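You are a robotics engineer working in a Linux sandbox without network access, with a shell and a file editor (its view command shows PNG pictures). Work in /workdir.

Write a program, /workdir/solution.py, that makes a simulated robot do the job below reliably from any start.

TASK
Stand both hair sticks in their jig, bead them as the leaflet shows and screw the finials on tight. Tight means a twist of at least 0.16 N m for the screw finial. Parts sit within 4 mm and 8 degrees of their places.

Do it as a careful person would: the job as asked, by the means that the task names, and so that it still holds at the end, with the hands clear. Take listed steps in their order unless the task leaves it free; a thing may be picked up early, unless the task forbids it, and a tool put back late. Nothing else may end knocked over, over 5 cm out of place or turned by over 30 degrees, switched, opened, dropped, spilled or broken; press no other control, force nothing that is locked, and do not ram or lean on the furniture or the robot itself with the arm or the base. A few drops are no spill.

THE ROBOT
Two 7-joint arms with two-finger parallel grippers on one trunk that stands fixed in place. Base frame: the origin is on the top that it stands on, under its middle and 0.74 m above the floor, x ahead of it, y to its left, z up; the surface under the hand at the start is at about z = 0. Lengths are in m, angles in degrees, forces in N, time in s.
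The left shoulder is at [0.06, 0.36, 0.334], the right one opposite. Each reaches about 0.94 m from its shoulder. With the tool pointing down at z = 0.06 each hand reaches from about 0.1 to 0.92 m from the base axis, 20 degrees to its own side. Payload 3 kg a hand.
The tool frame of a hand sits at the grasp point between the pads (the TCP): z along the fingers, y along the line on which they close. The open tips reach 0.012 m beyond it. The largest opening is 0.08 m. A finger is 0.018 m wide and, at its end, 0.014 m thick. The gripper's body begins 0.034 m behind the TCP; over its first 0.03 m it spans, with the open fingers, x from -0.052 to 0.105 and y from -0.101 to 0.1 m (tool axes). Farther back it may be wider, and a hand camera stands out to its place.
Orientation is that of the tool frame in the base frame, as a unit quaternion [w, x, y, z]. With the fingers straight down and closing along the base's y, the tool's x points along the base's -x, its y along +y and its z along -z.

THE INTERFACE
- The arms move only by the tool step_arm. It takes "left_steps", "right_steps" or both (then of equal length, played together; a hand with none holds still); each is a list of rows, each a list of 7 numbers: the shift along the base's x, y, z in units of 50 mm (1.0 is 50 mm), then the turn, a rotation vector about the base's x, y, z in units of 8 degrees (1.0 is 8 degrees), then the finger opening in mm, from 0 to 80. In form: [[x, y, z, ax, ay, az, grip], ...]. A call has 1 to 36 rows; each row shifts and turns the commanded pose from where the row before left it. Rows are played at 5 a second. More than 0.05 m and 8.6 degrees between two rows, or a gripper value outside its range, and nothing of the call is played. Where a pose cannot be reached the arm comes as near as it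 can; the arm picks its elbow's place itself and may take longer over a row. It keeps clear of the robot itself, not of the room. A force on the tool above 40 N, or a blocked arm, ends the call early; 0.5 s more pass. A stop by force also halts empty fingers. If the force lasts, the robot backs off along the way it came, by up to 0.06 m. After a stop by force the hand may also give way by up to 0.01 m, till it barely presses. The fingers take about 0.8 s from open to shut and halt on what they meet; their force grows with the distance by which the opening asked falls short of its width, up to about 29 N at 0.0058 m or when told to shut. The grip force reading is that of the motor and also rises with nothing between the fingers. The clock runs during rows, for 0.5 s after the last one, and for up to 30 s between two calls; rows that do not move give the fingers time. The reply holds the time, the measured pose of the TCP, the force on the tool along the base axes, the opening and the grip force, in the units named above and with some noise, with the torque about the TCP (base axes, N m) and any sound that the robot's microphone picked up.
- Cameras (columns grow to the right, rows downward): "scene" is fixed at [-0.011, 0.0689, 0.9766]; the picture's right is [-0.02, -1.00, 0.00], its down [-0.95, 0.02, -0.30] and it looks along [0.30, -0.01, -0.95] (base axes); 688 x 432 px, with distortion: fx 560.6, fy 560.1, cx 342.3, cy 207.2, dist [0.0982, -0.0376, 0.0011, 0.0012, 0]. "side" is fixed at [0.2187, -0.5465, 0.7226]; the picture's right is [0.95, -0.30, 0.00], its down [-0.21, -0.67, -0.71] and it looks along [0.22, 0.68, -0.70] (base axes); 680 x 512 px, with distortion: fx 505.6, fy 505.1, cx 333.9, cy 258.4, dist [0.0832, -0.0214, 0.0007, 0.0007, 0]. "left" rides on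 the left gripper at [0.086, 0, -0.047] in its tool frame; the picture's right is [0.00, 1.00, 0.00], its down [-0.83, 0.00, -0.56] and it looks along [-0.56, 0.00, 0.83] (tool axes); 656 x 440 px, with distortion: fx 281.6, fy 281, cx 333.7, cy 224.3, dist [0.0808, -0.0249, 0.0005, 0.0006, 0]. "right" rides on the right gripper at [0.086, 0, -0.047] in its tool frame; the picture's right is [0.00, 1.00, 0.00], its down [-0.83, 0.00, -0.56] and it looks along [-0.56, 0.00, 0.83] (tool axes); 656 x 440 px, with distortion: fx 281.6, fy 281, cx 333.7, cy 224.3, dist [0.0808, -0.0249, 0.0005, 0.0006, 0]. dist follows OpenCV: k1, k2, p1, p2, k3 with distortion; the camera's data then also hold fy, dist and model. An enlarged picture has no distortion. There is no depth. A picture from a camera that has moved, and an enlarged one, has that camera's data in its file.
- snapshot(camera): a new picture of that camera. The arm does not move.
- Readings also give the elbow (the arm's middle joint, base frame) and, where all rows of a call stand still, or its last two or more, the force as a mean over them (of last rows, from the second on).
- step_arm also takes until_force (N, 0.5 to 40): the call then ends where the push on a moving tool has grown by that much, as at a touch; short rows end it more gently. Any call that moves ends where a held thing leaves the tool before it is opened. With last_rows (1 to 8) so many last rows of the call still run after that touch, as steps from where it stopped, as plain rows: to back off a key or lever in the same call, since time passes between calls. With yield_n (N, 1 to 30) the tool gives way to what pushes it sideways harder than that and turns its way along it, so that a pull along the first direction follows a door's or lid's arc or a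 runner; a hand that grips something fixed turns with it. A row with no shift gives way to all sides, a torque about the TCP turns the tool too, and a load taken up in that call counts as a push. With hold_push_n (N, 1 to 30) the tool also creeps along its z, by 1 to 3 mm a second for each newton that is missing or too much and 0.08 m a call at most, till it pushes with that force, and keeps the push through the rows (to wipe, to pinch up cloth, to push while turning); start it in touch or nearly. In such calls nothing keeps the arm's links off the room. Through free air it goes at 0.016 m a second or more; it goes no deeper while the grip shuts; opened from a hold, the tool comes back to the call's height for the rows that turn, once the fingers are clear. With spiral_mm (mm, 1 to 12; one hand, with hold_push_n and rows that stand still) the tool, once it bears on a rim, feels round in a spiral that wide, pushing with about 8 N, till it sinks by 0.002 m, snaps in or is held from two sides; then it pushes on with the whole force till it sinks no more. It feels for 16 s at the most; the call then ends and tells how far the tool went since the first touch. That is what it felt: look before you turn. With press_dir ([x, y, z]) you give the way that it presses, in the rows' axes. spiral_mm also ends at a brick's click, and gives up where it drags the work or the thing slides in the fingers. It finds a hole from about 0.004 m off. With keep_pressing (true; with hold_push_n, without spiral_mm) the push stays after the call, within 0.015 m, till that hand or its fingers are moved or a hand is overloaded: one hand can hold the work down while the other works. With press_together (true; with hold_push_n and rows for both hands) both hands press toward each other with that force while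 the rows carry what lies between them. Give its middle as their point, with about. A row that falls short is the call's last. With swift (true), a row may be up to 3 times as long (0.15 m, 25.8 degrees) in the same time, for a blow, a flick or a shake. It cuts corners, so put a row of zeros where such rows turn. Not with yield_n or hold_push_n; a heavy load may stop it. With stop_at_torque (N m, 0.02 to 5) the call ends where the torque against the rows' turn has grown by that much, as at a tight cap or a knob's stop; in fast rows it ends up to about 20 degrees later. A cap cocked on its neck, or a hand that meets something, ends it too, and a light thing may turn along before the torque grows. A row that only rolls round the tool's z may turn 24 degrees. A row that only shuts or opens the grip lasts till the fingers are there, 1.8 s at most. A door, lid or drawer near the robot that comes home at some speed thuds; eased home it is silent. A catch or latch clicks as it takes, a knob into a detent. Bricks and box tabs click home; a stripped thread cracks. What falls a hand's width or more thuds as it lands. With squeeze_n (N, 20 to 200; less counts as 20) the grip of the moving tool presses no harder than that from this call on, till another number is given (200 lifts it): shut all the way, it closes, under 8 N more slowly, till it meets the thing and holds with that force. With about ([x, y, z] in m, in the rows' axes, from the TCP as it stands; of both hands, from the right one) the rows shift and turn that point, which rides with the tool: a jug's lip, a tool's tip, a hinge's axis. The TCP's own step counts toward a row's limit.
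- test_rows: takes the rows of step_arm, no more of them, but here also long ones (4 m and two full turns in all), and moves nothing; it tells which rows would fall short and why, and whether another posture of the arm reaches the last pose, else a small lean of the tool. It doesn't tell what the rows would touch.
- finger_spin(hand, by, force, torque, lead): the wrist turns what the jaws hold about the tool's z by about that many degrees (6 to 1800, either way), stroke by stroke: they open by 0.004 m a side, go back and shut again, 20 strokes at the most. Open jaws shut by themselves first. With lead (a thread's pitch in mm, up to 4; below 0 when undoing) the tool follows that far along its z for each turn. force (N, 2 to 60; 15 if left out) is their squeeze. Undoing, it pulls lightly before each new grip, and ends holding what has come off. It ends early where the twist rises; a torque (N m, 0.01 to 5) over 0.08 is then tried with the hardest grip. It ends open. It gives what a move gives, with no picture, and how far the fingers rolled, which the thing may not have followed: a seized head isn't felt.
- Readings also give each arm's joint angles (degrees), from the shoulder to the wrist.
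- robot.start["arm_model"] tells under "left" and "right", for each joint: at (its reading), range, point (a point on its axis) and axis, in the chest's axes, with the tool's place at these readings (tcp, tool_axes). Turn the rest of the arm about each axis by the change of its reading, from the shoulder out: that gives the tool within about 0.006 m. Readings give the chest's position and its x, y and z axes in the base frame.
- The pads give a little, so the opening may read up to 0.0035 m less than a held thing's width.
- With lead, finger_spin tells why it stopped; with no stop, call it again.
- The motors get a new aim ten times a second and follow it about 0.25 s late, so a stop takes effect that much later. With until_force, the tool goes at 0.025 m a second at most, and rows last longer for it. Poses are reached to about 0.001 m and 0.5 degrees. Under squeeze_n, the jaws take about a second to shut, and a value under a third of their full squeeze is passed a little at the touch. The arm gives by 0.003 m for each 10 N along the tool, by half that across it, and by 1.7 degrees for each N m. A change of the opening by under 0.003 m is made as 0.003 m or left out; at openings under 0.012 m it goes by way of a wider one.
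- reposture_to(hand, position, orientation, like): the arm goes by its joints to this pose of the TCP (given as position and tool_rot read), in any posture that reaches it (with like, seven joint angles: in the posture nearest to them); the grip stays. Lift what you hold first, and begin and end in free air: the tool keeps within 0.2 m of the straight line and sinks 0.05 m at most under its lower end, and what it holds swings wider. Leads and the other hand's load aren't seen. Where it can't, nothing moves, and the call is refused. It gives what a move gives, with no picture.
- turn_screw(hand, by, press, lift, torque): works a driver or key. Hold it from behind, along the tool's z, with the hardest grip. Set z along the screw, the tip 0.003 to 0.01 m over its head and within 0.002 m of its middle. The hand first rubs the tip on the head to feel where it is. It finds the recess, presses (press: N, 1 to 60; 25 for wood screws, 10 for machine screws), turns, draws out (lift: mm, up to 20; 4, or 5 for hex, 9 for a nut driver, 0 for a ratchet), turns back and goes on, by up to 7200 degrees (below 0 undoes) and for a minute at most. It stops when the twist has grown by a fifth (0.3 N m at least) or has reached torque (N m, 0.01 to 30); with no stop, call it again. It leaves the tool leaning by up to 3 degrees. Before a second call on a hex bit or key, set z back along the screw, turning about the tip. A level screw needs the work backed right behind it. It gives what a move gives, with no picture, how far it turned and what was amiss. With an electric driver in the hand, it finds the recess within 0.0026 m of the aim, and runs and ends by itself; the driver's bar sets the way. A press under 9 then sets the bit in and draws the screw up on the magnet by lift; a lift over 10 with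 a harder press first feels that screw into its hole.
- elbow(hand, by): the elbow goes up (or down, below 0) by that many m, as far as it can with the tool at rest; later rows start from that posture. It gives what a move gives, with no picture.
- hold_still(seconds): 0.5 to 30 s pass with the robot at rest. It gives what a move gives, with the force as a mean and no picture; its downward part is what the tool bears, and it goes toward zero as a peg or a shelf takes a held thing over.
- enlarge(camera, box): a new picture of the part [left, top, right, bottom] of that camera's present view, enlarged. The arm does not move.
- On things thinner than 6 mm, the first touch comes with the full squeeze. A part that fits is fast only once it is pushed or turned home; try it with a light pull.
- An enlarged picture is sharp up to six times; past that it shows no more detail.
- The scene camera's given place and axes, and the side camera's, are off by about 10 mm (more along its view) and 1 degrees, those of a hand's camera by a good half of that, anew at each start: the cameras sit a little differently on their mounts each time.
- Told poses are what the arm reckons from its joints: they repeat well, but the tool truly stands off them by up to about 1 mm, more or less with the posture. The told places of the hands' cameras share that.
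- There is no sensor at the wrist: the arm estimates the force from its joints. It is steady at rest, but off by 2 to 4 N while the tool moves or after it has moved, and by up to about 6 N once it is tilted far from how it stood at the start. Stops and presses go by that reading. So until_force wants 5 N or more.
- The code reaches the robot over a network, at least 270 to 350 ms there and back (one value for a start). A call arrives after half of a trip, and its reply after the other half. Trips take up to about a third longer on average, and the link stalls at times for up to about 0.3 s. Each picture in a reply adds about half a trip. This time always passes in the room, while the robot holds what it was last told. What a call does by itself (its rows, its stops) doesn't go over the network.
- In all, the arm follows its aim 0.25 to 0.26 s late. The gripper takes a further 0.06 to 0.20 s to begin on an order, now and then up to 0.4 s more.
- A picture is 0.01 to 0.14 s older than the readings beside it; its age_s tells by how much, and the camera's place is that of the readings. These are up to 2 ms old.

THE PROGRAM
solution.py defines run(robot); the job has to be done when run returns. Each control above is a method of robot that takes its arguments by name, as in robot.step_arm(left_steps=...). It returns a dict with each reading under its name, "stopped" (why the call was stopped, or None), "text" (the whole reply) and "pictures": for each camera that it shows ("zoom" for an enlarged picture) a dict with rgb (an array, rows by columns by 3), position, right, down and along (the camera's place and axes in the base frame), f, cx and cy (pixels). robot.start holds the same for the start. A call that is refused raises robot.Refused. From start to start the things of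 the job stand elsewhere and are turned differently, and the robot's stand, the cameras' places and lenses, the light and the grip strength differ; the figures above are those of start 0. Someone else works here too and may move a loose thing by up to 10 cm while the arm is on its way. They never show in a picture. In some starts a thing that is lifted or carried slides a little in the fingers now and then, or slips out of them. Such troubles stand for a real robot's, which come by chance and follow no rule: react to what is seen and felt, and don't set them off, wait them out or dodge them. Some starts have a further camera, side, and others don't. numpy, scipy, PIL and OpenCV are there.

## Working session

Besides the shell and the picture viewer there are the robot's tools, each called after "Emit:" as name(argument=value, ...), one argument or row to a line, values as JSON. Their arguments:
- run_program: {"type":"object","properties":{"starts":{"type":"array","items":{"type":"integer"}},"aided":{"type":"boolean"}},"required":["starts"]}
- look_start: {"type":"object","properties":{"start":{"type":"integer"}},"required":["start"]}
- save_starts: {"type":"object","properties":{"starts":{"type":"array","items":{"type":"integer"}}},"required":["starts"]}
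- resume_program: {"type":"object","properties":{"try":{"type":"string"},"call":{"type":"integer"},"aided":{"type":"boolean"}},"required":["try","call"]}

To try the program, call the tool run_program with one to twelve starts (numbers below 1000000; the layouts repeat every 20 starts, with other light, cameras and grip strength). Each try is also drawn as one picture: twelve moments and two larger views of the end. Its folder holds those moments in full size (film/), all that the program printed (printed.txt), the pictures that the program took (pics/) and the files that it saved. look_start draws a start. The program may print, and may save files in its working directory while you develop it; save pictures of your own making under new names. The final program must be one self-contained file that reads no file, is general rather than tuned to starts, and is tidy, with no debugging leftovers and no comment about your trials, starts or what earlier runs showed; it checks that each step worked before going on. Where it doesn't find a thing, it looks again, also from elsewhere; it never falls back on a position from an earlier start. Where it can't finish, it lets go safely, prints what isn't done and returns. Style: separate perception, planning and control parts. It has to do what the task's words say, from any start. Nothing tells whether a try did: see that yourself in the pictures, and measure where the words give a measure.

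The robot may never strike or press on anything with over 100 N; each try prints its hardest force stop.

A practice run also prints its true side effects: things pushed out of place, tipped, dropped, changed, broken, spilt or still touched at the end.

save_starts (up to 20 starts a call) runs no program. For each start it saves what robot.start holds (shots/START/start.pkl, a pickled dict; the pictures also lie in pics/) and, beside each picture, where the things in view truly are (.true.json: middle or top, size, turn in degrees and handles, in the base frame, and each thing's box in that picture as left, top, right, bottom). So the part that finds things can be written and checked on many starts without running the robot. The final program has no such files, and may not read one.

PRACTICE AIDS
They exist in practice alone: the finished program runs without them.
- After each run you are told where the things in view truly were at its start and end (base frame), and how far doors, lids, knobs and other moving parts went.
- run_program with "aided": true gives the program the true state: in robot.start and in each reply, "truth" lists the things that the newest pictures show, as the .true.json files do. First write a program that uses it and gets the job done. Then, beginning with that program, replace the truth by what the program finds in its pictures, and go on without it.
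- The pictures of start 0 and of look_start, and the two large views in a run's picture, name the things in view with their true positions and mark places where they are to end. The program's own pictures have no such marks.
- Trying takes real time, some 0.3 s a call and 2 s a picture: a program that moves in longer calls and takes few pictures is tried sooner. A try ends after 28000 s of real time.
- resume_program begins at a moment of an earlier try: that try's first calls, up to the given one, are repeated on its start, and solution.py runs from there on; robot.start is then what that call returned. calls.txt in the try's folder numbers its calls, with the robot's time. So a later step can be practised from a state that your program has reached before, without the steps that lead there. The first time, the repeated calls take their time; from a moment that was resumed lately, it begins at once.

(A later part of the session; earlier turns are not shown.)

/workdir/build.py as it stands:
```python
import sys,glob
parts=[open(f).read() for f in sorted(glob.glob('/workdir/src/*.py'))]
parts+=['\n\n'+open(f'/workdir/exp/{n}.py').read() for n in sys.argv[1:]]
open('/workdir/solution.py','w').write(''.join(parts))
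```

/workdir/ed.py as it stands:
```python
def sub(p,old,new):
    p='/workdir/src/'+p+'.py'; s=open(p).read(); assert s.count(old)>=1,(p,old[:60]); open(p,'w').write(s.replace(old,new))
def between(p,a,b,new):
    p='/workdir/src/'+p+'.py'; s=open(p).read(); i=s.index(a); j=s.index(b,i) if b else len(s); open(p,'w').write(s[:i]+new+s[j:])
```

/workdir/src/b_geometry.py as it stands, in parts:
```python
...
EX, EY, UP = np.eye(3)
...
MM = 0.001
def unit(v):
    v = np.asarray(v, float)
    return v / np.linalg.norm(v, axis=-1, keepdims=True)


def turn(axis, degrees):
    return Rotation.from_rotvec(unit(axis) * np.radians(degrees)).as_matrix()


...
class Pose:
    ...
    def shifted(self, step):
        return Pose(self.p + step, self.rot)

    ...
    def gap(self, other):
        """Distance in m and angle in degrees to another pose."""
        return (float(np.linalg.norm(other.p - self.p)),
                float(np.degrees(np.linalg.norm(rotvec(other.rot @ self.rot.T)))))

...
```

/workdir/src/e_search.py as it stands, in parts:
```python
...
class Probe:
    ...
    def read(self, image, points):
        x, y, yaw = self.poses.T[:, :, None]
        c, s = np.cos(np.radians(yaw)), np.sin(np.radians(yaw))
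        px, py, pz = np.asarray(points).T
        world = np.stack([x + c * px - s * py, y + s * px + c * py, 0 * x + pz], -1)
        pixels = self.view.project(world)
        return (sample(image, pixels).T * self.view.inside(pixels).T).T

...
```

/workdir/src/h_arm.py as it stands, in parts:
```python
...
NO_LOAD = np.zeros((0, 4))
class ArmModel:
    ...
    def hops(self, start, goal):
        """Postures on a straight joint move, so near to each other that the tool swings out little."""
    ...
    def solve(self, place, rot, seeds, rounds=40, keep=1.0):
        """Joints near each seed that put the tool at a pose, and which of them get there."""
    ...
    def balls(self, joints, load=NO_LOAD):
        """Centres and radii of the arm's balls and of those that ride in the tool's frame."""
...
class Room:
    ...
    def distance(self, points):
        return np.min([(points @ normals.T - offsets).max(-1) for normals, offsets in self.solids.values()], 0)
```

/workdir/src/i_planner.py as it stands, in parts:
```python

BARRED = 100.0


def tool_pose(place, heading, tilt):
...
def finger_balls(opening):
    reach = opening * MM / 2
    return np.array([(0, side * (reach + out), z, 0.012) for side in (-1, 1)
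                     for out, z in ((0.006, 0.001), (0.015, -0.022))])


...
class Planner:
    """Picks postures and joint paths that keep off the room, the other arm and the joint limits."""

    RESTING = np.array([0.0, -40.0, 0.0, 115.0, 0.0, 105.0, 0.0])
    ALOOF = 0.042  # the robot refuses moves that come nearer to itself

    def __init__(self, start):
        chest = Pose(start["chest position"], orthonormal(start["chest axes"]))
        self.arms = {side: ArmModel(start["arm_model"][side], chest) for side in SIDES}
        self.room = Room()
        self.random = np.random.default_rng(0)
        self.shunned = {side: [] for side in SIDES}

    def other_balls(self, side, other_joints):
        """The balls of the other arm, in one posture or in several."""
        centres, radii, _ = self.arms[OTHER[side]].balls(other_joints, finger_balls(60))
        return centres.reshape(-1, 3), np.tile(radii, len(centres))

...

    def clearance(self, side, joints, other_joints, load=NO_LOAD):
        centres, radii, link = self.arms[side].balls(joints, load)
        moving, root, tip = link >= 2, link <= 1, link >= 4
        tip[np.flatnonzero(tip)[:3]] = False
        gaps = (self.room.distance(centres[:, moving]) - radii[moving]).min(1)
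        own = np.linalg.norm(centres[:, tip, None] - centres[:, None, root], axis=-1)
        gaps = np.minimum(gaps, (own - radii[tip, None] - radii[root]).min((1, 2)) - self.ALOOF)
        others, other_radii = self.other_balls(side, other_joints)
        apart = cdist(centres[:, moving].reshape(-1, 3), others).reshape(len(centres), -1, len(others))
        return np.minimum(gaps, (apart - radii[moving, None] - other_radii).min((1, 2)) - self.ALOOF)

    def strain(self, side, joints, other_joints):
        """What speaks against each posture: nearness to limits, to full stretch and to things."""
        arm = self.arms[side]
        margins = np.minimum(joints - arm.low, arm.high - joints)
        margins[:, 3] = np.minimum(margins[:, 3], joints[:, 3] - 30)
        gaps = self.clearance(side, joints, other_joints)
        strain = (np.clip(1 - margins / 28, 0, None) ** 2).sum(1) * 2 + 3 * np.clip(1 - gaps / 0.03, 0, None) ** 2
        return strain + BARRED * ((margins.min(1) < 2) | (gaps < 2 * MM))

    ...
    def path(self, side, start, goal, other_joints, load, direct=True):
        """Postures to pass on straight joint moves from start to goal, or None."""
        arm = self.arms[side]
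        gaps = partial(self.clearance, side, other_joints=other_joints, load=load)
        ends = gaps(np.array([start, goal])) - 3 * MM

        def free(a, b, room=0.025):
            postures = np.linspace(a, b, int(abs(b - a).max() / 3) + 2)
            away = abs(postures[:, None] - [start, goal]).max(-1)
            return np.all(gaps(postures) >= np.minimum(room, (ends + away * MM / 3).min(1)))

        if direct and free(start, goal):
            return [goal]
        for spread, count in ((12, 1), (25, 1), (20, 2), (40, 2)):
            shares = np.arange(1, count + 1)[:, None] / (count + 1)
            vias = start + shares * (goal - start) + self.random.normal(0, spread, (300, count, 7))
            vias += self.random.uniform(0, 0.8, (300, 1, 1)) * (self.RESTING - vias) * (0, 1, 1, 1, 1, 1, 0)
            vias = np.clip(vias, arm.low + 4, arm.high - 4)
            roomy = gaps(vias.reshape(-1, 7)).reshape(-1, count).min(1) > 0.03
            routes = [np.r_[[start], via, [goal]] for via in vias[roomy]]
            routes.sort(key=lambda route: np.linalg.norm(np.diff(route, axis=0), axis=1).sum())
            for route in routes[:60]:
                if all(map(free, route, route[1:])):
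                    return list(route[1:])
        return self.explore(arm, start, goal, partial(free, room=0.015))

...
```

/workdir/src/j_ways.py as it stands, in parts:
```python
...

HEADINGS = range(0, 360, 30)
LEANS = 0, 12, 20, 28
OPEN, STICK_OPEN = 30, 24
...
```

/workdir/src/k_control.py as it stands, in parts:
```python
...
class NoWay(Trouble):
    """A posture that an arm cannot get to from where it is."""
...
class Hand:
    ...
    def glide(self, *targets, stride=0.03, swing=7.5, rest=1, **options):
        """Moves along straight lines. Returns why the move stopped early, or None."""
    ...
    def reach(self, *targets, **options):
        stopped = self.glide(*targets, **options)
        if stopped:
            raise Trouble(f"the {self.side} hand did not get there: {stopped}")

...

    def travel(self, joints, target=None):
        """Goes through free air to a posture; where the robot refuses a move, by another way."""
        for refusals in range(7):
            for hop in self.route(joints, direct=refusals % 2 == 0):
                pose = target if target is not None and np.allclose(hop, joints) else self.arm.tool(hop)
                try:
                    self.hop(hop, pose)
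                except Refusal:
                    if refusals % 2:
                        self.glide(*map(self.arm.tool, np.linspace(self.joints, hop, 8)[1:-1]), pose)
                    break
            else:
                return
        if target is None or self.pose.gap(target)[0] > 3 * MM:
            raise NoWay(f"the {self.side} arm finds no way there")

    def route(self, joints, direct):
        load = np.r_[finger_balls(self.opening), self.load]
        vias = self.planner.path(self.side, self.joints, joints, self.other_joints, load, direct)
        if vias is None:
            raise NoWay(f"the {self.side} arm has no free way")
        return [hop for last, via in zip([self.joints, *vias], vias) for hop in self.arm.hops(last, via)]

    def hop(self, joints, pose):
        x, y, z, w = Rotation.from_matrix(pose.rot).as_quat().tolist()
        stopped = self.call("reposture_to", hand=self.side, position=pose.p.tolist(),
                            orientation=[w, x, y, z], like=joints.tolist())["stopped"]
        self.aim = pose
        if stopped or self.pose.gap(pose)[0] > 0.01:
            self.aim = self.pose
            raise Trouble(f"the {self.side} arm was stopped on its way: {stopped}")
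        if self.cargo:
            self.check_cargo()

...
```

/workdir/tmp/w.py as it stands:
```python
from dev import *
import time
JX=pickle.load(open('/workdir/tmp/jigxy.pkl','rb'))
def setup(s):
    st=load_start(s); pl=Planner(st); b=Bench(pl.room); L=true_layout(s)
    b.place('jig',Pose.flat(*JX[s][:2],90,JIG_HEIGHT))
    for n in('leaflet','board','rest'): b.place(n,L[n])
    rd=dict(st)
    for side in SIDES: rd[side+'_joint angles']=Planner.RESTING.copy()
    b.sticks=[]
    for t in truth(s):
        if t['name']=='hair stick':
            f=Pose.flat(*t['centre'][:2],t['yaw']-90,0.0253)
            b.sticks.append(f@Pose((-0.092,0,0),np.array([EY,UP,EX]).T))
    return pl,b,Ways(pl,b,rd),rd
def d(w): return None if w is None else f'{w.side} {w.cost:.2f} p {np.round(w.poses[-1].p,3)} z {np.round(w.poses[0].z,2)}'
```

```bash
cd /workdir; cut -c1-520 runs/019_start1/self.txt
```

```text
left 0 0 TEST left hand would fall short: row 19, 20, 21, 22, 23, 24, 25, 26, 27, 28, 29, 30 (row 19: the arm would meet the other arm; short by 0.004 m and 0.0 degrees; no clear posture reaches the last pose from here)
   went 0.1486 gap [0.019 0.198] clear 0.0015 [ 58.  23.  25. 123. -16.  37.  93.] None ['left hand out of reach, approached as far as the arm can: row 1 (row 1: the arm would meet the other arm; short by 0.004 m and 0.0 degrees)', "left joints allow a turn about the tool's z of: [50.0, -20.0]"]
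left 0 45 TEST left hand would fall short: row 19, 20, 21, 22, 23, 24, 25, 26, 27, 28, 29, 30 (row 19: the arm would meet the other arm; short by 0.003 m and 0.0 degrees; no clear posture reaches the last pose from here)
   went 0.1492 gap [0.019 0.164] clear 0.0027 [  11.   75.   83.  117.  -80.   77. -188.] None ['left hand out of reach, approached as far as the arm can: row 1 (row 1: the arm would meet the other arm; short by 0.003 m and 0.0 degrees)', "left joints allow a turn about the tool's z of: [20.0, 0.0]"]
left 0 90 TEST left hand would fall short: row 19, 20, 21, 22, 23, 24, 25, 26, 27, 28, 29, 30 (row 19: the arm would meet the other arm; short by 0.005 m and 0.0 degrees; no clear posture reaches the last pose from here)
   went 0.1467 gap [0.021 0.303] clear 0.0043 [  33.   32.   50.  122.  -36.   43. -164.] None ['left hand out of reach, approached as far as the arm can: row 1 (row 1: the arm would meet the other arm; short by 0.005 m and 0.0 degrees)', "left joints allow a turn about the tool's z of: [10.0, -260.0]"]
left 0 135 TEST left hand would fall short: row 19, 20, 21, 22, 23, 24, 25, 26, 27, 28, 29, 30 (row 19: the arm would meet the other arm; short by 0.004 m and 0.0 degrees; no clear posture reaches the last pose from here)
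   went 0.1477 gap [0.02  0.176] clear -0.0079 [  55.   23.   27.  123.  -18.   37. -130.] None ['left hand out of reach, approached as far as the arm can: row 1 (row 1: the arm would meet the other arm; short by 0.004 m and 0.0 degrees)', "left joints allow a turn about the tool's z of: [40.0, -30.0]"]
left 0 180 TEST left hand would fall short: row 19, 20, 21, 22, 23, 24, 25, 26, 27, 28, 29, 30 (row 19: the arm would meet the other arm; short by 0.004 m and 0.0 degrees; no clear posture reaches the last pose from here)
   went 0.1475 gap [0.021 0.162] clear 0.0034 [ 57.  23.  25. 123. -16.  37. -87.] None ['left hand out of reach, approached as far as the arm can: row 1 (row 1: the arm would meet the other arm; short by 0.004 m and 0.0 degrees)', "left joints allow a turn about the tool's z of: [40.0, -40.0]"]
left 0 225 TEST left hand would fall short: row 19, 20, 21, 22, 23, 24, 25, 26, 27, 28, 29, 30 (row 19: the arm would meet the other arm; short by 0.004 m and 0.0 degrees; no clear posture reaches the last pose from here)
   went 0.1478 gap [0.02  0.258] clear 0.0035 [ 56.  23.  26. 123. -17.  37. -41.] None ['left hand out of reach, approached as far as the arm can: row 1 (row 1: the arm would meet the other arm; short by 0.004 m and 0.0 degrees)', "left joints allow a turn about the tool's z of: [40.0, -30.0]"]
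left 0 270 TEST left hand would fall short: row 19, 20, 21, 22, 23, 24, 25, 26, 27, 28, 29, 30 (row 19: the arm would meet the other arm; short by 0.004 m and 0.0 degrees; no clear posture reaches the last pose from here)
   went 0.1483 gap [0.02  0.162] clear 0.003 [ 58.  23.  25. 123. -16.  37.   3.] None ['left hand out of reach, approached as far as the arm can: row 1 (row 1: the arm would meet the other arm; short by 0.004 m and 0.0 degrees)', "left joints allow a turn about the tool's z of: [50.0, -20.0]"]
left 0 315 TEST left hand would fall short: row 19, 20, 21, 22, 23, 24, 25, 26, 27, 28, 29, 30 (row 19: the arm would meet the other arm; short by 0.004 m and 0.0 degrees; no clear posture reaches the last pose from here)
   went 0.1484 gap [0.02  0.118] clear 0.0028 [ 57.  23.  25. 123. -16.  37.  48.] None ['left hand out of reach, approached as far as the arm can: row 1 (row 1: the arm would meet the other arm; short by 0.004 m and 0.0 degrees)', "left joints allow a turn about the tool's z of: [40.0, -30.0]"]
left 20 0 TEST left hand would fall short: row 23, 24, 25, 26, 27, 28, 29, 30 (row 23: the arm would meet the other arm; short by 0.008 m and 0.0 degrees; no clear posture reaches the last pose from here)
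   went 0.168 gap [0.024 0.166] clear 0.0175 [ 52.  28.  28. 117.  10.  43.  70.] None ['left hand out of reach, approached as far as the arm can: row 1 (row 1: the arm would meet the other arm; short by 0.008 m and 0.0 degrees)', "left joints allow a turn about the tool's z of: [0.0, 0.0]"]
left 20 45 TEST left hand would fall short: row 24, 25, 26, 27, 28, 29, 30 (row 24: the arm would meet the other arm; short by 0.004 m and 0.0 degrees; no clear posture reaches the last pose from here)
   went 0.1878 gap [0.004 0.074] clear -0.0183 [ 67.  24.  16. 124.  25.  23. 105.] None ['left hand out of reach, approached as far as the arm can: row 3 (row 3: the arm would meet the other arm; short by 0.004 m and 0.0 degrees)', "left joints allow a turn about the tool's z of: [20.0, 0.0]"]
left 20 90 TEST left hand would fall short: row 25, 26, 27, 28, 29, 30 (row 25: the arm would meet the other arm; short by 0.007 m and 0.0 degrees; no clear posture reaches the last pose from here)
   went 0.1933 gap [0.023 0.153] clear -0.018 [  26.   41.   55.  122.  -70.   27. -139.] None ['left hand out of reach, approached as far as the arm can: row 1 (row 1: the arm would meet the other arm; short by 0.007 m and 0.0 degrees)', "left joints allow a turn about the tool's z of: [0.0, 0.0]"]
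left 20 135 TEST left hand would fall short: row 21, 22, 23, 24, 25, 26, 27, 28, 29, 30 (row 21: the arm would meet the other arm; short by 0.003 m and 0.0 degrees; no clear posture reaches the last pose from here)
   went 0.1651 gap [0.027 0.183] clear 0.0037 [ 28.  36.  57. 124. -75.  41. -87.] None ['left hand out of reach, approached as far as the arm can: row 1 (row 1: the arm would meet the other arm; short by 0.008 m and 0.0 degrees)', "left joints allow a turn about the tool's z of: [50.0, 0.0]"]
left 20 180 TEST left hand would fall short: row 14, 15, 16, 17, 18, 19, 20, 21, 22, 23, 24, 25, 26, 27, 28, 29, 30 (row 14: the arm would meet the other arm; short by 0.004 m and 0.0 degrees; no clear posture reaches the last pose from here)
   went 0.1083 gap [0.012 0.077] clear 0.0128 [ 30.  29.  55. 127. -61.  52. -52.] None ['left hand out of reach, approached as far as the arm can: row 2 (row 2: the arm would meet the other arm; short by 0.004 m and 0.0 degrees)', "left joints allow a turn about the tool's z of: [70.0, -180.0]"]
left 20 225 no plan
left 20 270 TEST left hand would fall short: row 13, 14, 15, 16, 17, 18, 19, 20, 21, 22, 23, 24, 25, 26, 27, 28, 29, 30 (row 13: the arm would meet the other arm; short by 0.005 m and 0.0 degrees; no clear posture reaches the last pose from here)
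   went 0.0987 gap [0.021 0.303] clear -0.0015 [ 62.  25.  20. 116. -13.  61.  -1.] None ['left hand out of reach, approached as far as the arm can: row 1 (row 1: the arm would meet the other arm; short by 0.005 m and 0.0 degrees)', "left joints allow a turn about the tool's z of: [230.0, -20.0]"]
left 20 315 TEST left hand would fall short: row 19, 20, 21, 22, 23, 24, 25, 26, 27, 28, 29, 30 (row 19: the arm would meet the other arm; short by 0.007 m and 0.0 degrees; no clear posture reaches the last pose from here)
   went 0.1464 gap [0.022 0.318] clear -0.0047 [ 40.  36.  43. 110. -14.  60.  44.] None ['left hand out of reach, approached as far as the arm can: row 1 (row 1: the arm would meet the other arm; short by 0.006 m and 0.0 degrees)', "left joints allow a turn about the tool's z of: [120.0, 0.0]"]
right 0 0 no plan
right 0 45 no plan
right 0 90 no plan
right 0 135 no plan
right 0 180 no plan
right 0 225 no plan
right 0 270 no plan
right 0 315 no plan
right 20 0 TEST right hand would fall short: row 17, 18, 19, 20, 21, 22, 23, 24, 25, 26, 27, 28, 29, 30 (row 17: the arm would meet the robot's body; short by 0.008 m and 0.0 degrees; no clear posture reaches the last pose from here)
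   went 0.11 gap [0.01  0.242] clear 0.001 [ 68. -52. -74. 174. -51.  66.  51.] None ["right hand out of reach, approached as far as the arm can: row 3 (row 3: the arm would meet the robot's body; short by 0.008 m and 0.0 degrees)", "right joints allow a turn about the tool's z of: [70.0, 0.0]"]
right 20 45 TEST right hand would fall short: row 17, 18, 19, 20, 21, 22, 23, 24, 25, 26, 27, 28, 29, 30 (row 17: joint 2, 4 at its end (1 is at the shoulder); short by 0.008 m and 0.0 degrees; no clear posture reaches the last pose from here)
   went 0.1101 gap [0.01  0.177] clear 0.0017 [ 75. -48. -68. 174. -55.  69.  18.] None ["right hand out of reach, approached as far as the arm can: row 3 (row 3: the arm would meet the robot's body; short by 0.008 m and 0.0 degrees)", "right joints allow a turn about the tool's z of: [100.0, 0.0]"]
right 20 90 no plan
right 20 135 TEST right hand would fall short: row 14, 15, 16, 17, 18, 19, 20, 21, 22, 23, 24, 25, 26, 27, 28, 29, 30 (row 14: the arm would meet the robot's body; short by 0.008 m and 0.0 degrees; no clear posture reaches the last pose from here)
   went 0.1037 gap [0.016 0.136] clear 0.0136 [145.  12. -96. 164. 156. -20. 116.] None ["right hand out of reach, approached as far as the arm can: row 2 (row 2: the arm would meet the robot's body; short by 0.008 m and 0.0 degrees)", "right joints allow a turn about the tool's z of: [0.0, -350.0]"]
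right 20 180 no plan
right 20 225 no plan
right 20 270 TEST right hand would fall short: row 18, 19, 20, 21, 22, 23, 24, 25, 26, 27, 28, 29, 30 (row 18: the arm would meet the robot's body; short by 0.003 m and 0.0 degrees; no clear posture reaches the last pose from here)
   went 0.1408 gap [0.027 0.279] clear -0.0049 [ -34.   -4.    9.  172. -136.  -28. -157.] None ["right hand out of reach, approached as far as the arm can: row 1 (row 1: the arm would meet the robot's body; short by 0.008 m and 0.0 degrees)", "right joints allow a turn about the tool's z of: [120.0, 0.0]"]
right 20 315 no plan
```

```bash
cd /workdir; python3 - <<'E'
exec(open('ed.py').read())
sub('i_planner','''    ALOOF = 0.042  # the robot refuses moves that come nearer to itself
''','''    ALOOF, ALOOF_ON_JOINT_MOVES = 0.018, 0.045  # the robot does not come nearer to itself
''')
between('i_planner','    def clearance(self','    def strain(','''    def gaps(self, side, joints, other_joints, load=NO_LOAD):
        """For each posture: how far the arm is from the room's things, and from the rest of the robot."""
        centres, radii, link = self.arms[side].balls(joints, load)
        moving, root, tip = link >= 2, link <= 1, link >= 4
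        tip[np.flatnonzero(tip)[:3]] = False
        own = np.linalg.norm(centres[:, tip, None] - centres[:, None, root], axis=-1) - radii[tip, None] - radii[root]
        others, other_radii = self.other_balls(side, other_joints)
        apart = cdist(centres[:, moving].reshape(-1, 3), others).reshape(len(centres), -1, len(others))
        apart -= radii[moving, None] + other_radii
        room = self.room.distance(centres[:, moving]) - radii[moving]
        return room.min(1), np.minimum(own.min((1, 2)), apart.min((1, 2)))

    def clearance(self, side, joints, other_joints, load=NO_LOAD, aloof=ALOOF):
        room, robot = self.gaps(side, joints, other_joints, load)
        return np.minimum(room, robot - aloof)

    def porch(self, side, joints, other_joints, load):
        """The posture, a short shift from the given one at most, at which a joint move can begin or end."""
        arm = self.arms[side]
        tool = arm.tool(joints)
        (room,), (robot,) = self.gaps(side, joints, other_joints, load)
        directions = unit([turn(UP, heading) @ (1, 0, rise) for heading in HEADINGS for rise in (0, 0.6, 2)])
        for length in (0.02, 0.04, 0.07, 0.1) if robot < self.ALOOF_ON_JOINT_MOVES else ():
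            postures, good = arm.solve(tool.p + length * directions, tool.rot, [joints] * len(directions), rounds=12)
            rooms, robots = self.gaps(side, postures, other_joints, load)
            good &= (robots > self.ALOOF_ON_JOINT_MOVES + 4 * MM) & (rooms > min(room - 1 * MM, 0.02))
            if good.any():
                return postures[np.argmax(good * robots)]
        return joints

''')
sub('i_planner',"gaps = partial(self.clearance, side, other_joints=other_joints, load=load)","gaps = partial(self.clearance, side, other_joints=other_joints, load=load, aloof=self.ALOOF_ON_JOINT_MOVES - 0.015)")
sub('i_planner',"BARRED = 100.0\n","BARRED = 100.0\nHEADINGS = range(0, 360, 30)\n")
sub('j_ways',"HEADINGS = range(0, 360, 30)\n","")
between('k_control','    def travel(self','    def hop(self','''    def travel(self, joints, target=None):
        """Goes through free air to a posture. Near the rest of the robot, it goes in straight lines."""
        target, load = target or self.arm.tool(joints), np.r_[finger_balls(self.opening), self.load]
        first, last = (self.planner.porch(self.side, end, self.other_joints, load) for end in (self.joints, joints))
        if not np.allclose(first, self.joints):
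            self.glide(self.aim.shifted(self.arm.tool(first).p - self.arm.tool(self.joints).p))
        self.swing(last, target.shifted(self.arm.tool(last).p - self.arm.tool(joints).p), load)
        if not np.allclose(last, joints):
            self.reach(target)

    def swing(self, joints, target, load):
        """Goes by joint moves; where the robot refuses one, by another way."""
        for refusals in range(7):
            vias = self.planner.path(self.side, self.joints, joints, self.other_joints, load, direct=refusals % 2 == 0)
            if vias is None:
                break
            for hop in [hop for last, via in zip([self.joints, *vias], vias) for hop in self.arm.hops(last, via)]:
                pose = target if np.allclose(hop, joints) else self.arm.tool(hop)
                try:
                    self.hop(hop, pose)
                except Refusal:
                    if refusals % 2:
                        self.glide(*map(self.arm.tool, np.linspace(self.joints, hop, 8)[1:-1]), pose)
                    break
            if self.pose.gap(target)[0] < 0.01 and self.pose.gap(target)[1] < 3 and self.aim is target:
                return
        raise NoWay(f"the {self.side} arm finds no way there")

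''')
E
cat tmp/w3.py; time python3 - 1 4 6 12 < tmp/w3.py
```

```text
exec(open('tmp/w.py').read())
import sys
for s in map(int,sys.argv[1:]):
    t0=time.time(); pl,b,ways,rd=setup(s); b.sticks_=b.sticks; out=f'{s:2d} '
    for n in SLOTS:
        tk=ways.to_take_for_standing(b.sticks,b.slot(n)); 
        if tk:
            w=ways.to_stand(tk[0].side,tk[0].poses[-1].inverse()@tk[1],b.slot(n)); rd[w.side+'_joint angles']=w.joints
            wa=ways.to_watch(OTHER[w.side],b.slot(n),w); rd[w.side+'_joint angles']=Planner.RESTING
            out+=f'S {tk[0].side[0]}{tk[0].cost:.1f}+{w.cost:.1f}+{wa.cost if wa else 99:.1f} '; b.sticks.remove(tk[1])
        else: out+='S none '
        b.reserve(n); b.tips[n]=Pose(b.slot(n).p+UP*0.129)
    b.sticks=[]
    K={'screw finial':FINIAL,'round bead':PARTS[0],'spacer bead':PARTS[1],'barrel bead':PARTS[2]}
    b.parts=[(K[t['name']],Pose((*t['centre'][:2],0.02))) for t in truth(s) if t['name'] in K]
    out+='| '
    for p,pose in b.parts:
        r=[ways.to_take_part(p,pose,b.tips[n]) for n in SLOTS]
        out+=p.kind[0]+('NONE' if None in r else f'{max(x[0].cost for x in r):.1f}')+' '
    for n in SLOTS: b.reserve(n,0.018)
    for n in SLOTS:
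        w=ways.to_tighten(b.tips[n]); out+='| T '+(f'{w.side[0]}{w.cost:.1f} {30*(len(w.poses)-3)} {angle_between(w.poses[0].z,-UP):.0f} ' if w else 'NONE ')
    print(out,f'{time.time()-t0:.0f}s',flush=True)
 1 S r1.0+0.3+2.2 S r1.4+1.3+2.0 | s0.7 r3.9 b1.4 r0.4 s4.1 r2.2 b3.7 b2.0 r1.1 f1.6 f2.0 | T l1.1 240 0 | T r1.0 240 0  28s
 4 S r1.0+0.3+1.8 S l3.3+0.6+1.7 | s1.3 r2.1 b0.8 r2.6 s0.4 r1.3 b0.5 b0.6 r2.4 f1.4 f2.5 | T l1.0 240 0 | T r1.0 240 0  28s
 6 S l1.0+0.2+2.2 S l1.5+0.7+2.8 | s2.3 r2.9 b5.3 r2.2 s2.8 r6.0 b2.2 b3.3 r2.5 f5.0 f2.5 | T l5.4 60 20 | T l4.1 90 12  82s
12 S l1.9+0.3+1.8 S l2.3+1.4+2.6 | s3.2 r5.7 b6.9 r2.2 s4.6 r9.2 b2.9 b5.3 r2.4 f6.3 f1.9 | T l5.1 90 20 | T l3.7 120 12  75s
real	3m33.789s
user	3m33.213s
sys	0m0.708s
```

```bash
cd /workdir; python3 - <<'E'
exec(open('ed.py').read())
between('k_control','    def swing(self','    def hop(self','''    def swing(self, joints, target, load):
        """Goes by joint moves; where the robot refuses one, by another way."""
        for refusals in range(7):
            vias = self.planner.path(self.side, self.joints, joints, self.other_joints, load, direct=refusals % 2 == 0)
            if vias is None:
                break
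            for hop in [hop for last, via in zip([self.joints, *vias], vias) for hop in self.arm.hops(last, via)]:
                pose = target if np.allclose(hop, joints) else self.arm.tool(hop)
                try:
                    self.hop(hop, pose)
                except Refusal:
                    if refusals % 2:
                        self.glide(*map(self.arm.tool, np.linspace(self.joints, hop, 8)[1:-1]), pose)
                    break
            else:
                return
        distance, angle = self.pose.gap(target)
        if distance > 3 * MM or angle > 2:
            raise NoWay(f"the {self.side} arm finds no way there")

''')
sub('k_control','def swing(self','def sway(self'); sub('k_control','self.swing(last','self.sway(last')
sub('k_control','def sway(self','def change_posture(self'); sub('k_control','self.sway(last','self.change_posture(last')
E
python3 build.py trace
```

```text
(no output)
```

Emit:
run_program(
  starts=[41,44,46,52,56,42],
  aided=true,
)

```text
start 41: the program ran to its end; ended at 498 s after 286 calls; force stops 0; side effects: none; picture: runs/020_start41/film.png
truly, at the start (base frame, m): hair stick middle [0.244, 0.275, 0.025], turned 1.0 degrees; spacer bead middle [0.164, -0.193, 0.024], turned -113.0 degrees; round bead middle [0.056, -0.201, 0.028], turned -113.0 degrees; barrel bead middle [0.14, -0.128, 0.028], turned -113.0 degrees; round bead middle [0.208, -0.212, 0.028], turned -113.0 degrees; spacer bead middle [0.1, -0.22, 0.024], turned -113.0 degrees; hair stick middle [0.294, 0.276, 0.025], turned 1.0 degrees; round bead middle [0.096, -0.109, 0.028], turned -113.0 degrees; barrel bead middle [0.145, -0.239, 0.028], turned -113.0 degrees; barrel bead middle [0.12, -0.174,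 0.028], turned -113.0 degrees; round bead middle [0.228, -0.166, 0.028], turned -113.0 degrees; screw finial middle [0.076, -0.155, 0.03], turned 67.0 degrees; screw finial middle [0.189, -0.258, 0.03], turned 67.0 degrees; leaflet middle [0.537, 0.141, 0.133], turned -85.0 degrees; stick rest middle [0.268, 0.293, 0.011], turned -89.0 degrees
truly, at the end (base frame, m): hair stick middle [0.235, 0.07, 0.102], turned -90.0 degrees; spacer bead middle [0.235, 0.07, 0.129], turned -84.0 degrees; round bead middle [0.056, -0.201, 0.028], turned -113.0 degrees; barrel bead middle [0.14, -0.128, 0.028], turned -113.0 degrees; round bead middle [0.208, -0.212, 0.028], turned -113.0 degrees; spacer bead middle [0.1, -0.22, 0.024], turned -113.0 degrees; hair stick middle [0.235, -0.01, 0.102], turned -81.0 degrees; round bead middle [0.235, -0.011, 0.133], turned -52.0 degrees; barrel bead middle [0.145, -0.239, 0.028], turned -113.0 degrees; barrel bead middle [0.12, -0.174, 0.028], turned -113.0 degrees; round bead middle [0.228, -0.166, 0.028], turned -113.0 degrees; screw finial middle [0.076, -0.155, 0.03], turned 67.0 degrees; screw finial middle [0.189, -0.258, 0.03], turned 67.0 degrees
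[160 257s] Trouble at 'thread a yellow barrel bead on the right stick': the left hand did not get there: it fell short
[180 294s] Trouble at 'thread a yellow barrel bead on the right stick': the left hand did not get there: it fell short
[202 335s] Trouble at 'thread a yellow barrel bead on the right stick': the left hand did not get there: it fell short
[224 376s] Trouble at 'thread a yellow barrel bead on the right stick': the left hand did not get there: it fell short
[241 403s] Trouble at 'thread a yellow barrel bead on the right stick': the left arm finds no way there
[259 446s] Trouble at 'thread a yellow barrel bead on the right stick': the left hand did not get there: it fell short
[280 485s] Trouble at 'thread a yellow barrel bead on the right stick': the left hand did not get there: it fell short
[286 498s] Not done: thread a yellow barrel bead on the right stick; thread a teal round bead on the left stick; thread a white barrel bead on the right stick; thread a white barrel bead on the left stick; thread a purple round bead on the right stick; thread a red round bead on the left stick; thread a gold spacer bead on the left stick; start a finial on the right stick; screw the right finial tight; start a finial on the left stick; screw the left finial tight
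real 608s cpu 56s

start 44: the program ran to its end; ended at 2400 s after 1245 calls; force stops 0; side effects: none; picture: runs/020_start44/film.png
truly, at the start (base frame, m): hair stick middle [0.229, 0.286, 0.025], turned -19.0 degrees; spacer bead middle [0.228, -0.148, 0.024], turned -51.0 degrees; round bead middle [0.185, -0.247, 0.028], turned -51.0 degrees; barrel bead middle [0.159, -0.139, 0.028], turned -51.0 degrees; round bead middle [0.265, -0.117, 0.028], turned -51.0 degrees; spacer bead middle [0.222, -0.217, 0.024], turned -51.0 degrees; hair stick middle [0.276, 0.269, 0.025], turned -19.0 degrees; round bead middle [0.122, -0.169, 0.028], turned -51.0 degrees; barrel bead middle [0.259, -0.187, 0.028], turned -51.0 degrees; barrel bead middle [0.191, -0.178, 0.028], turned -51.0 degrees; round bead middle [0.234, -0.079, 0.028], turned -51.0 degrees; screw finial middle [0.153, -0.208, 0.03], turned 129.0 degrees; screw finial middle [0.297, -0.156, 0.03], turned 129.0 degrees; leaflet middle [0.558, -0.069, 0.133], turned -78.0 degrees
truly, at the end (base frame, m): hair stick middle [0.285, -0.01, 0.102], turned -89.0 degrees; spacer bead middle [0.284, 0.07, 0.183], turned 2.0 degrees; round bead middle [0.285, 0.07, 0.14], turned 147.0 degrees; barrel bead middle [0.285, 0.07, 0.156], turned -35.0 degrees; round bead middle [0.285, -0.01, 0.132], turned -53.0 degrees; spacer bead middle [0.286, 0.07, 0.129], turned -26.0 degrees; hair stick middle [0.285, 0.07, 0.102], turned -89.0 degrees; round bead middle [0.285, 0.071, 0.171], turned -172.0 degrees; barrel bead middle [0.286, -0.011, 0.148], turned -26.0 degrees; barrel bead middle [0.286, -0.011, 0.164], turned -27.0 degrees; round bead middle [0.286, -0.011, 0.179],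 turned -56.0 degrees; screw finial middle [0.285, 0.07, 0.197], turned 9.0 degrees; screw finial middle [0.285, -0.011, 0.197], turned -170.0 degrees
[669 1225s] Trouble at 'screw the left finial tight': the right hand did not get there: it fell short
[835 1574s] Trouble at 'screw the left finial tight': the right hand did not get there: it fell short
[984 1878s] Trouble at 'screw the left finial tight': the right hand did not get there: it fell short
[1151 2220s] Trouble at 'screw the left finial tight': the right hand did not get there: it fell short
[1245 2400s] Both hair sticks are done.
real 4406s cpu 60s

start 46: the program ran to its end; ended at 1337 s after 786 calls; force stops 0; side effects: stick bead is still touched; picture: runs/020_start46/film.png
truly, at the start (base frame, m): hair stick middle [0.186, 0.739, 0.025], turned 15.0 degrees; spacer bead middle [0.314, 0.246, 0.024], turned -75.0 degrees; round bead middle [0.234, 0.173, 0.028], turned -75.0 degrees; barrel bead middle [0.255, 0.282, 0.028], turned -75.0 degrees; round bead middle [0.36, 0.259, 0.028], turned -75.0 degrees; spacer bead middle [0.28, 0.186, 0.024], turned -75.0 degrees; hair stick middle [0.235, 0.751, 0.025], turned 15.0 degrees; round bead middle [0.208, 0.27, 0.028], turned -75.0 degrees; barrel bead middle [0.327, 0.198, 0.028], turned -75.0 degrees; barrel bead middle [0.268, 0.234, 0.028], turned -75.0 degrees; round bead middle [0.347, 0.307, 0.028], turned -75.0 degrees; screw finial middle [0.221, 0.221, 0.03], turned 105.0 degrees; screw finial middle [0.373, 0.21, 0.03], turned 105.0 degrees; snap pearl middle [0.397, 0.0, 0.027], turned 90.0 degrees; snap pearl middle [0.397, -0.05, 0.027], turned 90.0 degrees; leaflet middle [0.572, 0.434, 0.133],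 turned -103.0 degrees
truly, at the end (base frame, m): hair stick middle [0.285, 0.52, 0.102], turned -90.0 degrees; spacer bead middle [0.314, 0.247, 0.024], turned -71.0 degrees; round bead middle [0.234, 0.173, 0.028], turned -75.0 degrees; barrel bead middle [0.255, 0.282, 0.028], turned -75.0 degrees; round bead middle [0.285, 0.44, 0.133], turned 67.0 degrees; spacer bead middle [0.285, 0.52, 0.129], turned -22.0 degrees; hair stick middle [0.286, 0.44, 0.102], turned -90.0 degrees; round bead middle [0.302, 0.237, 0.02], turned 6.0 degrees; barrel bead middle [0.357, -0.36, 0.597], turned -133.0 degrees; barrel bead middle [0.268, 0.234, 0.028], turned -75.0 degrees; round bead middle [0.347, 0.307, 0.028], turned -75.0 degrees; screw finial middle [0.221, 0.221, 0.03], turned 105.0 degrees; screw finial middle [0.373, 0.21, 0.03], turned 105.0 degrees
[128 208s] Trouble at 'thread a red round bead on the right stick': the right arm finds no way there
[129 220s] Trouble at clearing the hands: neither arm can reach there
[200 350s] Trouble at 'thread a yellow barrel bead on the right stick': the right arm finds no way there
[201 364s] Trouble at clearing the hands: neither arm can reach there
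[300 529s] Trouble at 'thread a yellow barrel bead on the right stick': cannot find a yellow barrel bead
[301 531s] Trouble at clearing the hands: neither arm can reach there
[395 685s] Trouble at 'thread a yellow barrel bead on the right stick': cannot find a yellow barrel bead
[396 687s] Trouble at clearing the hands: neither arm can reach there
[491 842s] Trouble at 'thread a yellow barrel bead on the right stick': cannot find a yellow barrel bead
[492 844s] Trouble at clearing the hands: neither arm can reach there
[588 1003s] Trouble at 'thread a yellow barrel bead on the right stick': cannot find a yellow barrel bead
[589 1005s] Trouble at clearing the hands: neither arm can reach there
[684 1161s] Trouble at 'thread a yellow barrel bead on the right stick': cannot find a yellow barrel bead
[685 1163s] Trouble at clearing the hands: neither arm can reach there
[782 1328s] Trouble at 'thread a yellow barrel bead on the right stick': cannot find a yellow barrel bead
[783 1331s] Trouble at clearing the hands: neither arm can reach there
[786 1337s] Trouble at clearing the hands: neither arm can reach there
[786 1337s] Not done: thread a yellow barrel bead on the right stick; thread a teal round bead on the left stick; thread a white barrel bead on the right stick; thread a white barrel bead on the left stick; thread a purple round bead on the right stick; thread a red round bead on the left stick; thread a gold spacer bead on the left stick; start a finial on the right stick; screw the right finial tight; start a finial on the left stick; screw the left finial tight
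real 2291s cpu 225s

start 52: the program ran to its end; ended at 293 s after 172 calls; force stops 0; side effects: none; picture: runs/020_start52/film.png
truly, at the start (base frame, m): hair stick middle [0.133, 0.677, 0.025], turned 21.0 degrees; spacer bead middle [0.303, 0.275, 0.024], turned -101.0 degrees; round bead middle [0.2, 0.244, 0.028], turned -101.0 degrees; barrel bead middle [0.265, 0.333, 0.028], turned -101.0 degrees; round bead middle [0.351, 0.266, 0.028], turned -101.0 degrees; spacer bead middle [0.247, 0.235, 0.024], turned -101.0 degrees; hair stick middle [0.18, 0.695, 0.025], turned 21.0 degrees; round bead middle [0.218, 0.342, 0.028], turned -101.0 degrees; barrel bead middle [0.294, 0.226, 0.028], turned -101.0 degrees; barrel bead middle [0.256, 0.284, 0.028], turned -101.0 degrees; round bead middle [0.36, 0.315, 0.028], turned -101.0 degrees; screw finial middle [0.209, 0.293, 0.03], turned 79.0 degrees; screw finial middle [0.341, 0.217, 0.03], turned 79.0 degrees; leaflet middle [0.614, 0.497, 0.133], turned -94.0 degrees; bead board middle [0.28, 0.28, 0.013], turned -101.0 degrees; snap pearl middle [0.397, 0.0, 0.027], turned 90.0 degrees
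truly, at the end (base frame, m): hair stick middle [0.285, 0.52, 0.102], turned -90.0 degrees; spacer bead middle [0.303, 0.275, 0.024], turned -101.0 degrees; round bead middle [0.2, 0.244, 0.028], turned -101.0 degrees; barrel bead middle [0.265, 0.333, 0.028], turned -101.0 degrees; round bead middle [0.351, 0.266, 0.028], turned -101.0 degrees; spacer bead middle [0.247, 0.235, 0.024], turned -101.0 degrees; hair stick middle [0.285, 0.44, 0.102], turned -90.0 degrees; round bead middle [0.218, 0.342, 0.028], turned -101.0 degrees; barrel bead middle [0.294, 0.226, 0.028], turned -101.0 degrees; barrel bead middle [0.256, 0.284, 0.028], turned -101.0 degrees; round bead middle [0.36, 0.315, 0.028], turned -101.0 degrees; screw finial middle [0.209, 0.293, 0.03], turned 79.0 degrees; screw finial middle [0.341, 0.217, 0.03], turned 79.0 degrees
[113 173s] Trouble at 'thread a red round bead on the right stick': neither arm can reach there
[126 202s] Trouble at 'thread a red round bead on the right stick': neither arm can reach there
[136 221s] Trouble at 'thread a red round bead on the right stick': neither arm can reach there
[144 235s] Trouble at 'thread a red round bead on the right stick': neither arm can reach there
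[154 254s] Trouble at 'thread a red round bead on the right stick': neither arm can reach there
[162 270s] Trouble at 'thread a red round bead on the right stick': neither arm can reach there
[170 287s] Trouble at 'thread a red round bead on the right stick': neither arm can reach there
[172 293s] Not done: thread a red round bead on the right stick; thread a gold spacer bead on the left stick; thread a yellow barrel bead on the right stick; thread a teal round bead on the left stick; thread a white barrel bead on the right stick; thread a white barrel bead on the left stick; thread a purple round bead on the right stick; thread a red round bead on the left stick; thread a gold spacer bead on the left stick; start a finial on the right stick; screw the right finial tight; start a finial on the left stick; screw the left finial tight
real 360s cpu 16s

start 56: the program ran to its end; ended at 1135 s after 637 calls; force stops 0; side effects: none; picture: runs/020_start56/film.png
truly, at the start (base frame, m): hair stick middle [0.267, 0.213, 0.025], turned 18.0 degrees; spacer bead middle [0.358, -0.182, 0.024], turned -76.0 degrees; round bead middle [0.277, -0.253, 0.028], turned -76.0 degrees; barrel bead middle [0.3, -0.145, 0.028], turned -76.0 degrees; round bead middle [0.405, -0.171, 0.028], turned -76.0 degrees; spacer bead middle [0.323, -0.242, 0.024], turned -76.0 degrees; hair stick middle [0.315, 0.229, 0.025], turned 18.0 degrees; round bead middle [0.253, -0.156, 0.028], turned -76.0 degrees; barrel bead middle [0.37, -0.231, 0.028], turned -76.0 degrees; barrel bead middle [0.311, -0.194, 0.028], turned -76.0 degrees; round bead middle [0.393, -0.123, 0.028], turned -76.0 degrees; screw finial middle [0.265, -0.205, 0.03], turned 104.0 degrees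; screw finial middle [0.417, -0.22, 0.03], turned 104.0 degrees; leaflet middle [0.558, 0.072, 0.133], turned -90.0 degrees; bead board middle [0.335, -0.188, 0.013], turned -76.0 degrees; snap pearl middle [0.347, -0.5, 0.027], turned 90.0 degrees
truly, at the end (base frame, m): hair stick middle [0.235, 0.07, 0.102], turned -91.0 degrees; spacer bead middle [0.235, 0.07, 0.129], turned -78.0 degrees; round bead middle [0.235, 0.07, 0.14], turned -56.0 degrees; barrel bead middle [0.235, -0.009, 0.164], turned -88.0 degrees; round bead middle [0.235, 0.07, 0.171], turned -49.0 degrees; spacer bead middle [0.235, 0.07, 0.183], turned -80.0 degrees; hair stick middle [0.235, -0.01, 0.102], turned -87.0 degrees; round bead middle [0.235, -0.009, 0.132], turned -86.0 degrees; barrel bead middle [0.235, -0.009, 0.148], turned -87.0 degrees; barrel bead middle [0.235, 0.07, 0.156], turned -79.0 degrees; round bead middle [0.235, -0.009, 0.179], turned -117.0 degrees; screw finial middle [0.235, -0.009, 0.197], turned 32.0 degrees; screw finial middle [0.235, 0.07, 0.197], turned -52.0 degrees
[637 1135s] Both hair sticks are done.
real 1989s cpu 49s

start 42: the program ran to its end; ended at 2773 s after 1440 calls; force stops 0; side effects: none; picture: runs/020_start42/film.png
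truly, at the start (base frame, m): hair stick middle [0.333, 0.215, 0.025], turned 23.0 degrees; spacer bead middle [0.389, -0.231, 0.024], turned -95.0 degrees; round bead middle [0.289, -0.273, 0.028], turned -95.0 degrees; barrel bead middle [0.345, -0.177, 0.028], turned -95.0 degrees; round bead middle [0.437, -0.235, 0.028], turned -95.0 degrees; spacer bead middle [0.337, -0.277, 0.024], turned -95.0 degrees; hair stick middle [0.379, 0.234, 0.025], turned 23.0 degrees; round bead middle [0.297, -0.173, 0.028], turned -95.0 degrees; barrel bead middle [0.385, -0.281, 0.028], turned -95.0 degrees; barrel bead middle [0.341, -0.227, 0.028], turned -95.0 degrees; round bead middle [0.441, -0.185, 0.028], turned -95.0 degrees; screw finial middle [0.293, -0.223, 0.03], turned 85.0 degrees; screw finial middle [0.432, -0.285, 0.03], turned 85.0 degrees; leaflet middle [0.617, -0.049, 0.133], turned -89.0 degrees; stick rest middle [0.35, 0.24, 0.011], turned -67.0 degrees; bead board middle [0.365, -0.229, 0.013], turned -95.0 degrees
truly, at the end (base frame, m): hair stick middle [0.285, 0.02, 0.102], turned -87.0 degrees; spacer bead middle [0.284, 0.02, 0.129], turned -68.0 degrees; round bead middle [0.285, 0.018, 0.14], turned -107.0 degrees; barrel bead middle [0.285, -0.06, 0.164], turned -102.0 degrees; round bead middle [0.285, 0.018, 0.171], turned -136.0 degrees; spacer bead middle [0.284, 0.019, 0.183], turned -162.0 degrees; hair stick middle [0.285, -0.06, 0.102], turned -89.0 degrees; round bead middle [0.285, -0.06, 0.132], turned -124.0 degrees; barrel bead middle [0.286, -0.06, 0.148], turned -94.0 degrees; barrel bead middle [0.284, 0.019, 0.156], turned -121.0 degrees; round bead middle [0.285, -0.061, 0.179], turned -134.0 degrees; screw finial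 middle [0.284, 0.019, 0.197], turned -49.0 degrees; screw finial middle [0.285, -0.06, 0.197], turned 22.0 degrees
[230 359s] Trouble at 'thread a white barrel bead on the left stick': the white barrel bead does not sit on the stick
[490 858s] Trouble at 'screw the right finial tight': the left hand did not get there: it fell short
[760 1390s] Trouble at 'screw the left finial tight': the left hand did not get there: it fell short
[772 1413s] Trouble at 'screw the left finial tight': cannot make out the finial on its stick
[932 1745s] Trouble at 'screw the left finial tight': the right hand did not get there: it fell short
[1090 2070s] Trouble at 'screw the left finial tight': the right hand did not get there: it fell short
[1267 2423s] Trouble at 'screw the left finial tight': the left hand did not get there: it fell short
[1277 2440s] Trouble at 'screw the left finial tight': cannot make out the finial on its stick
[1436 2765s] Trouble at 'screw the left finial tight': the right hand did not get there: it fell short
[1440 2772s] Not done: screw the left finial tight
real 5183s cpu 70s
```

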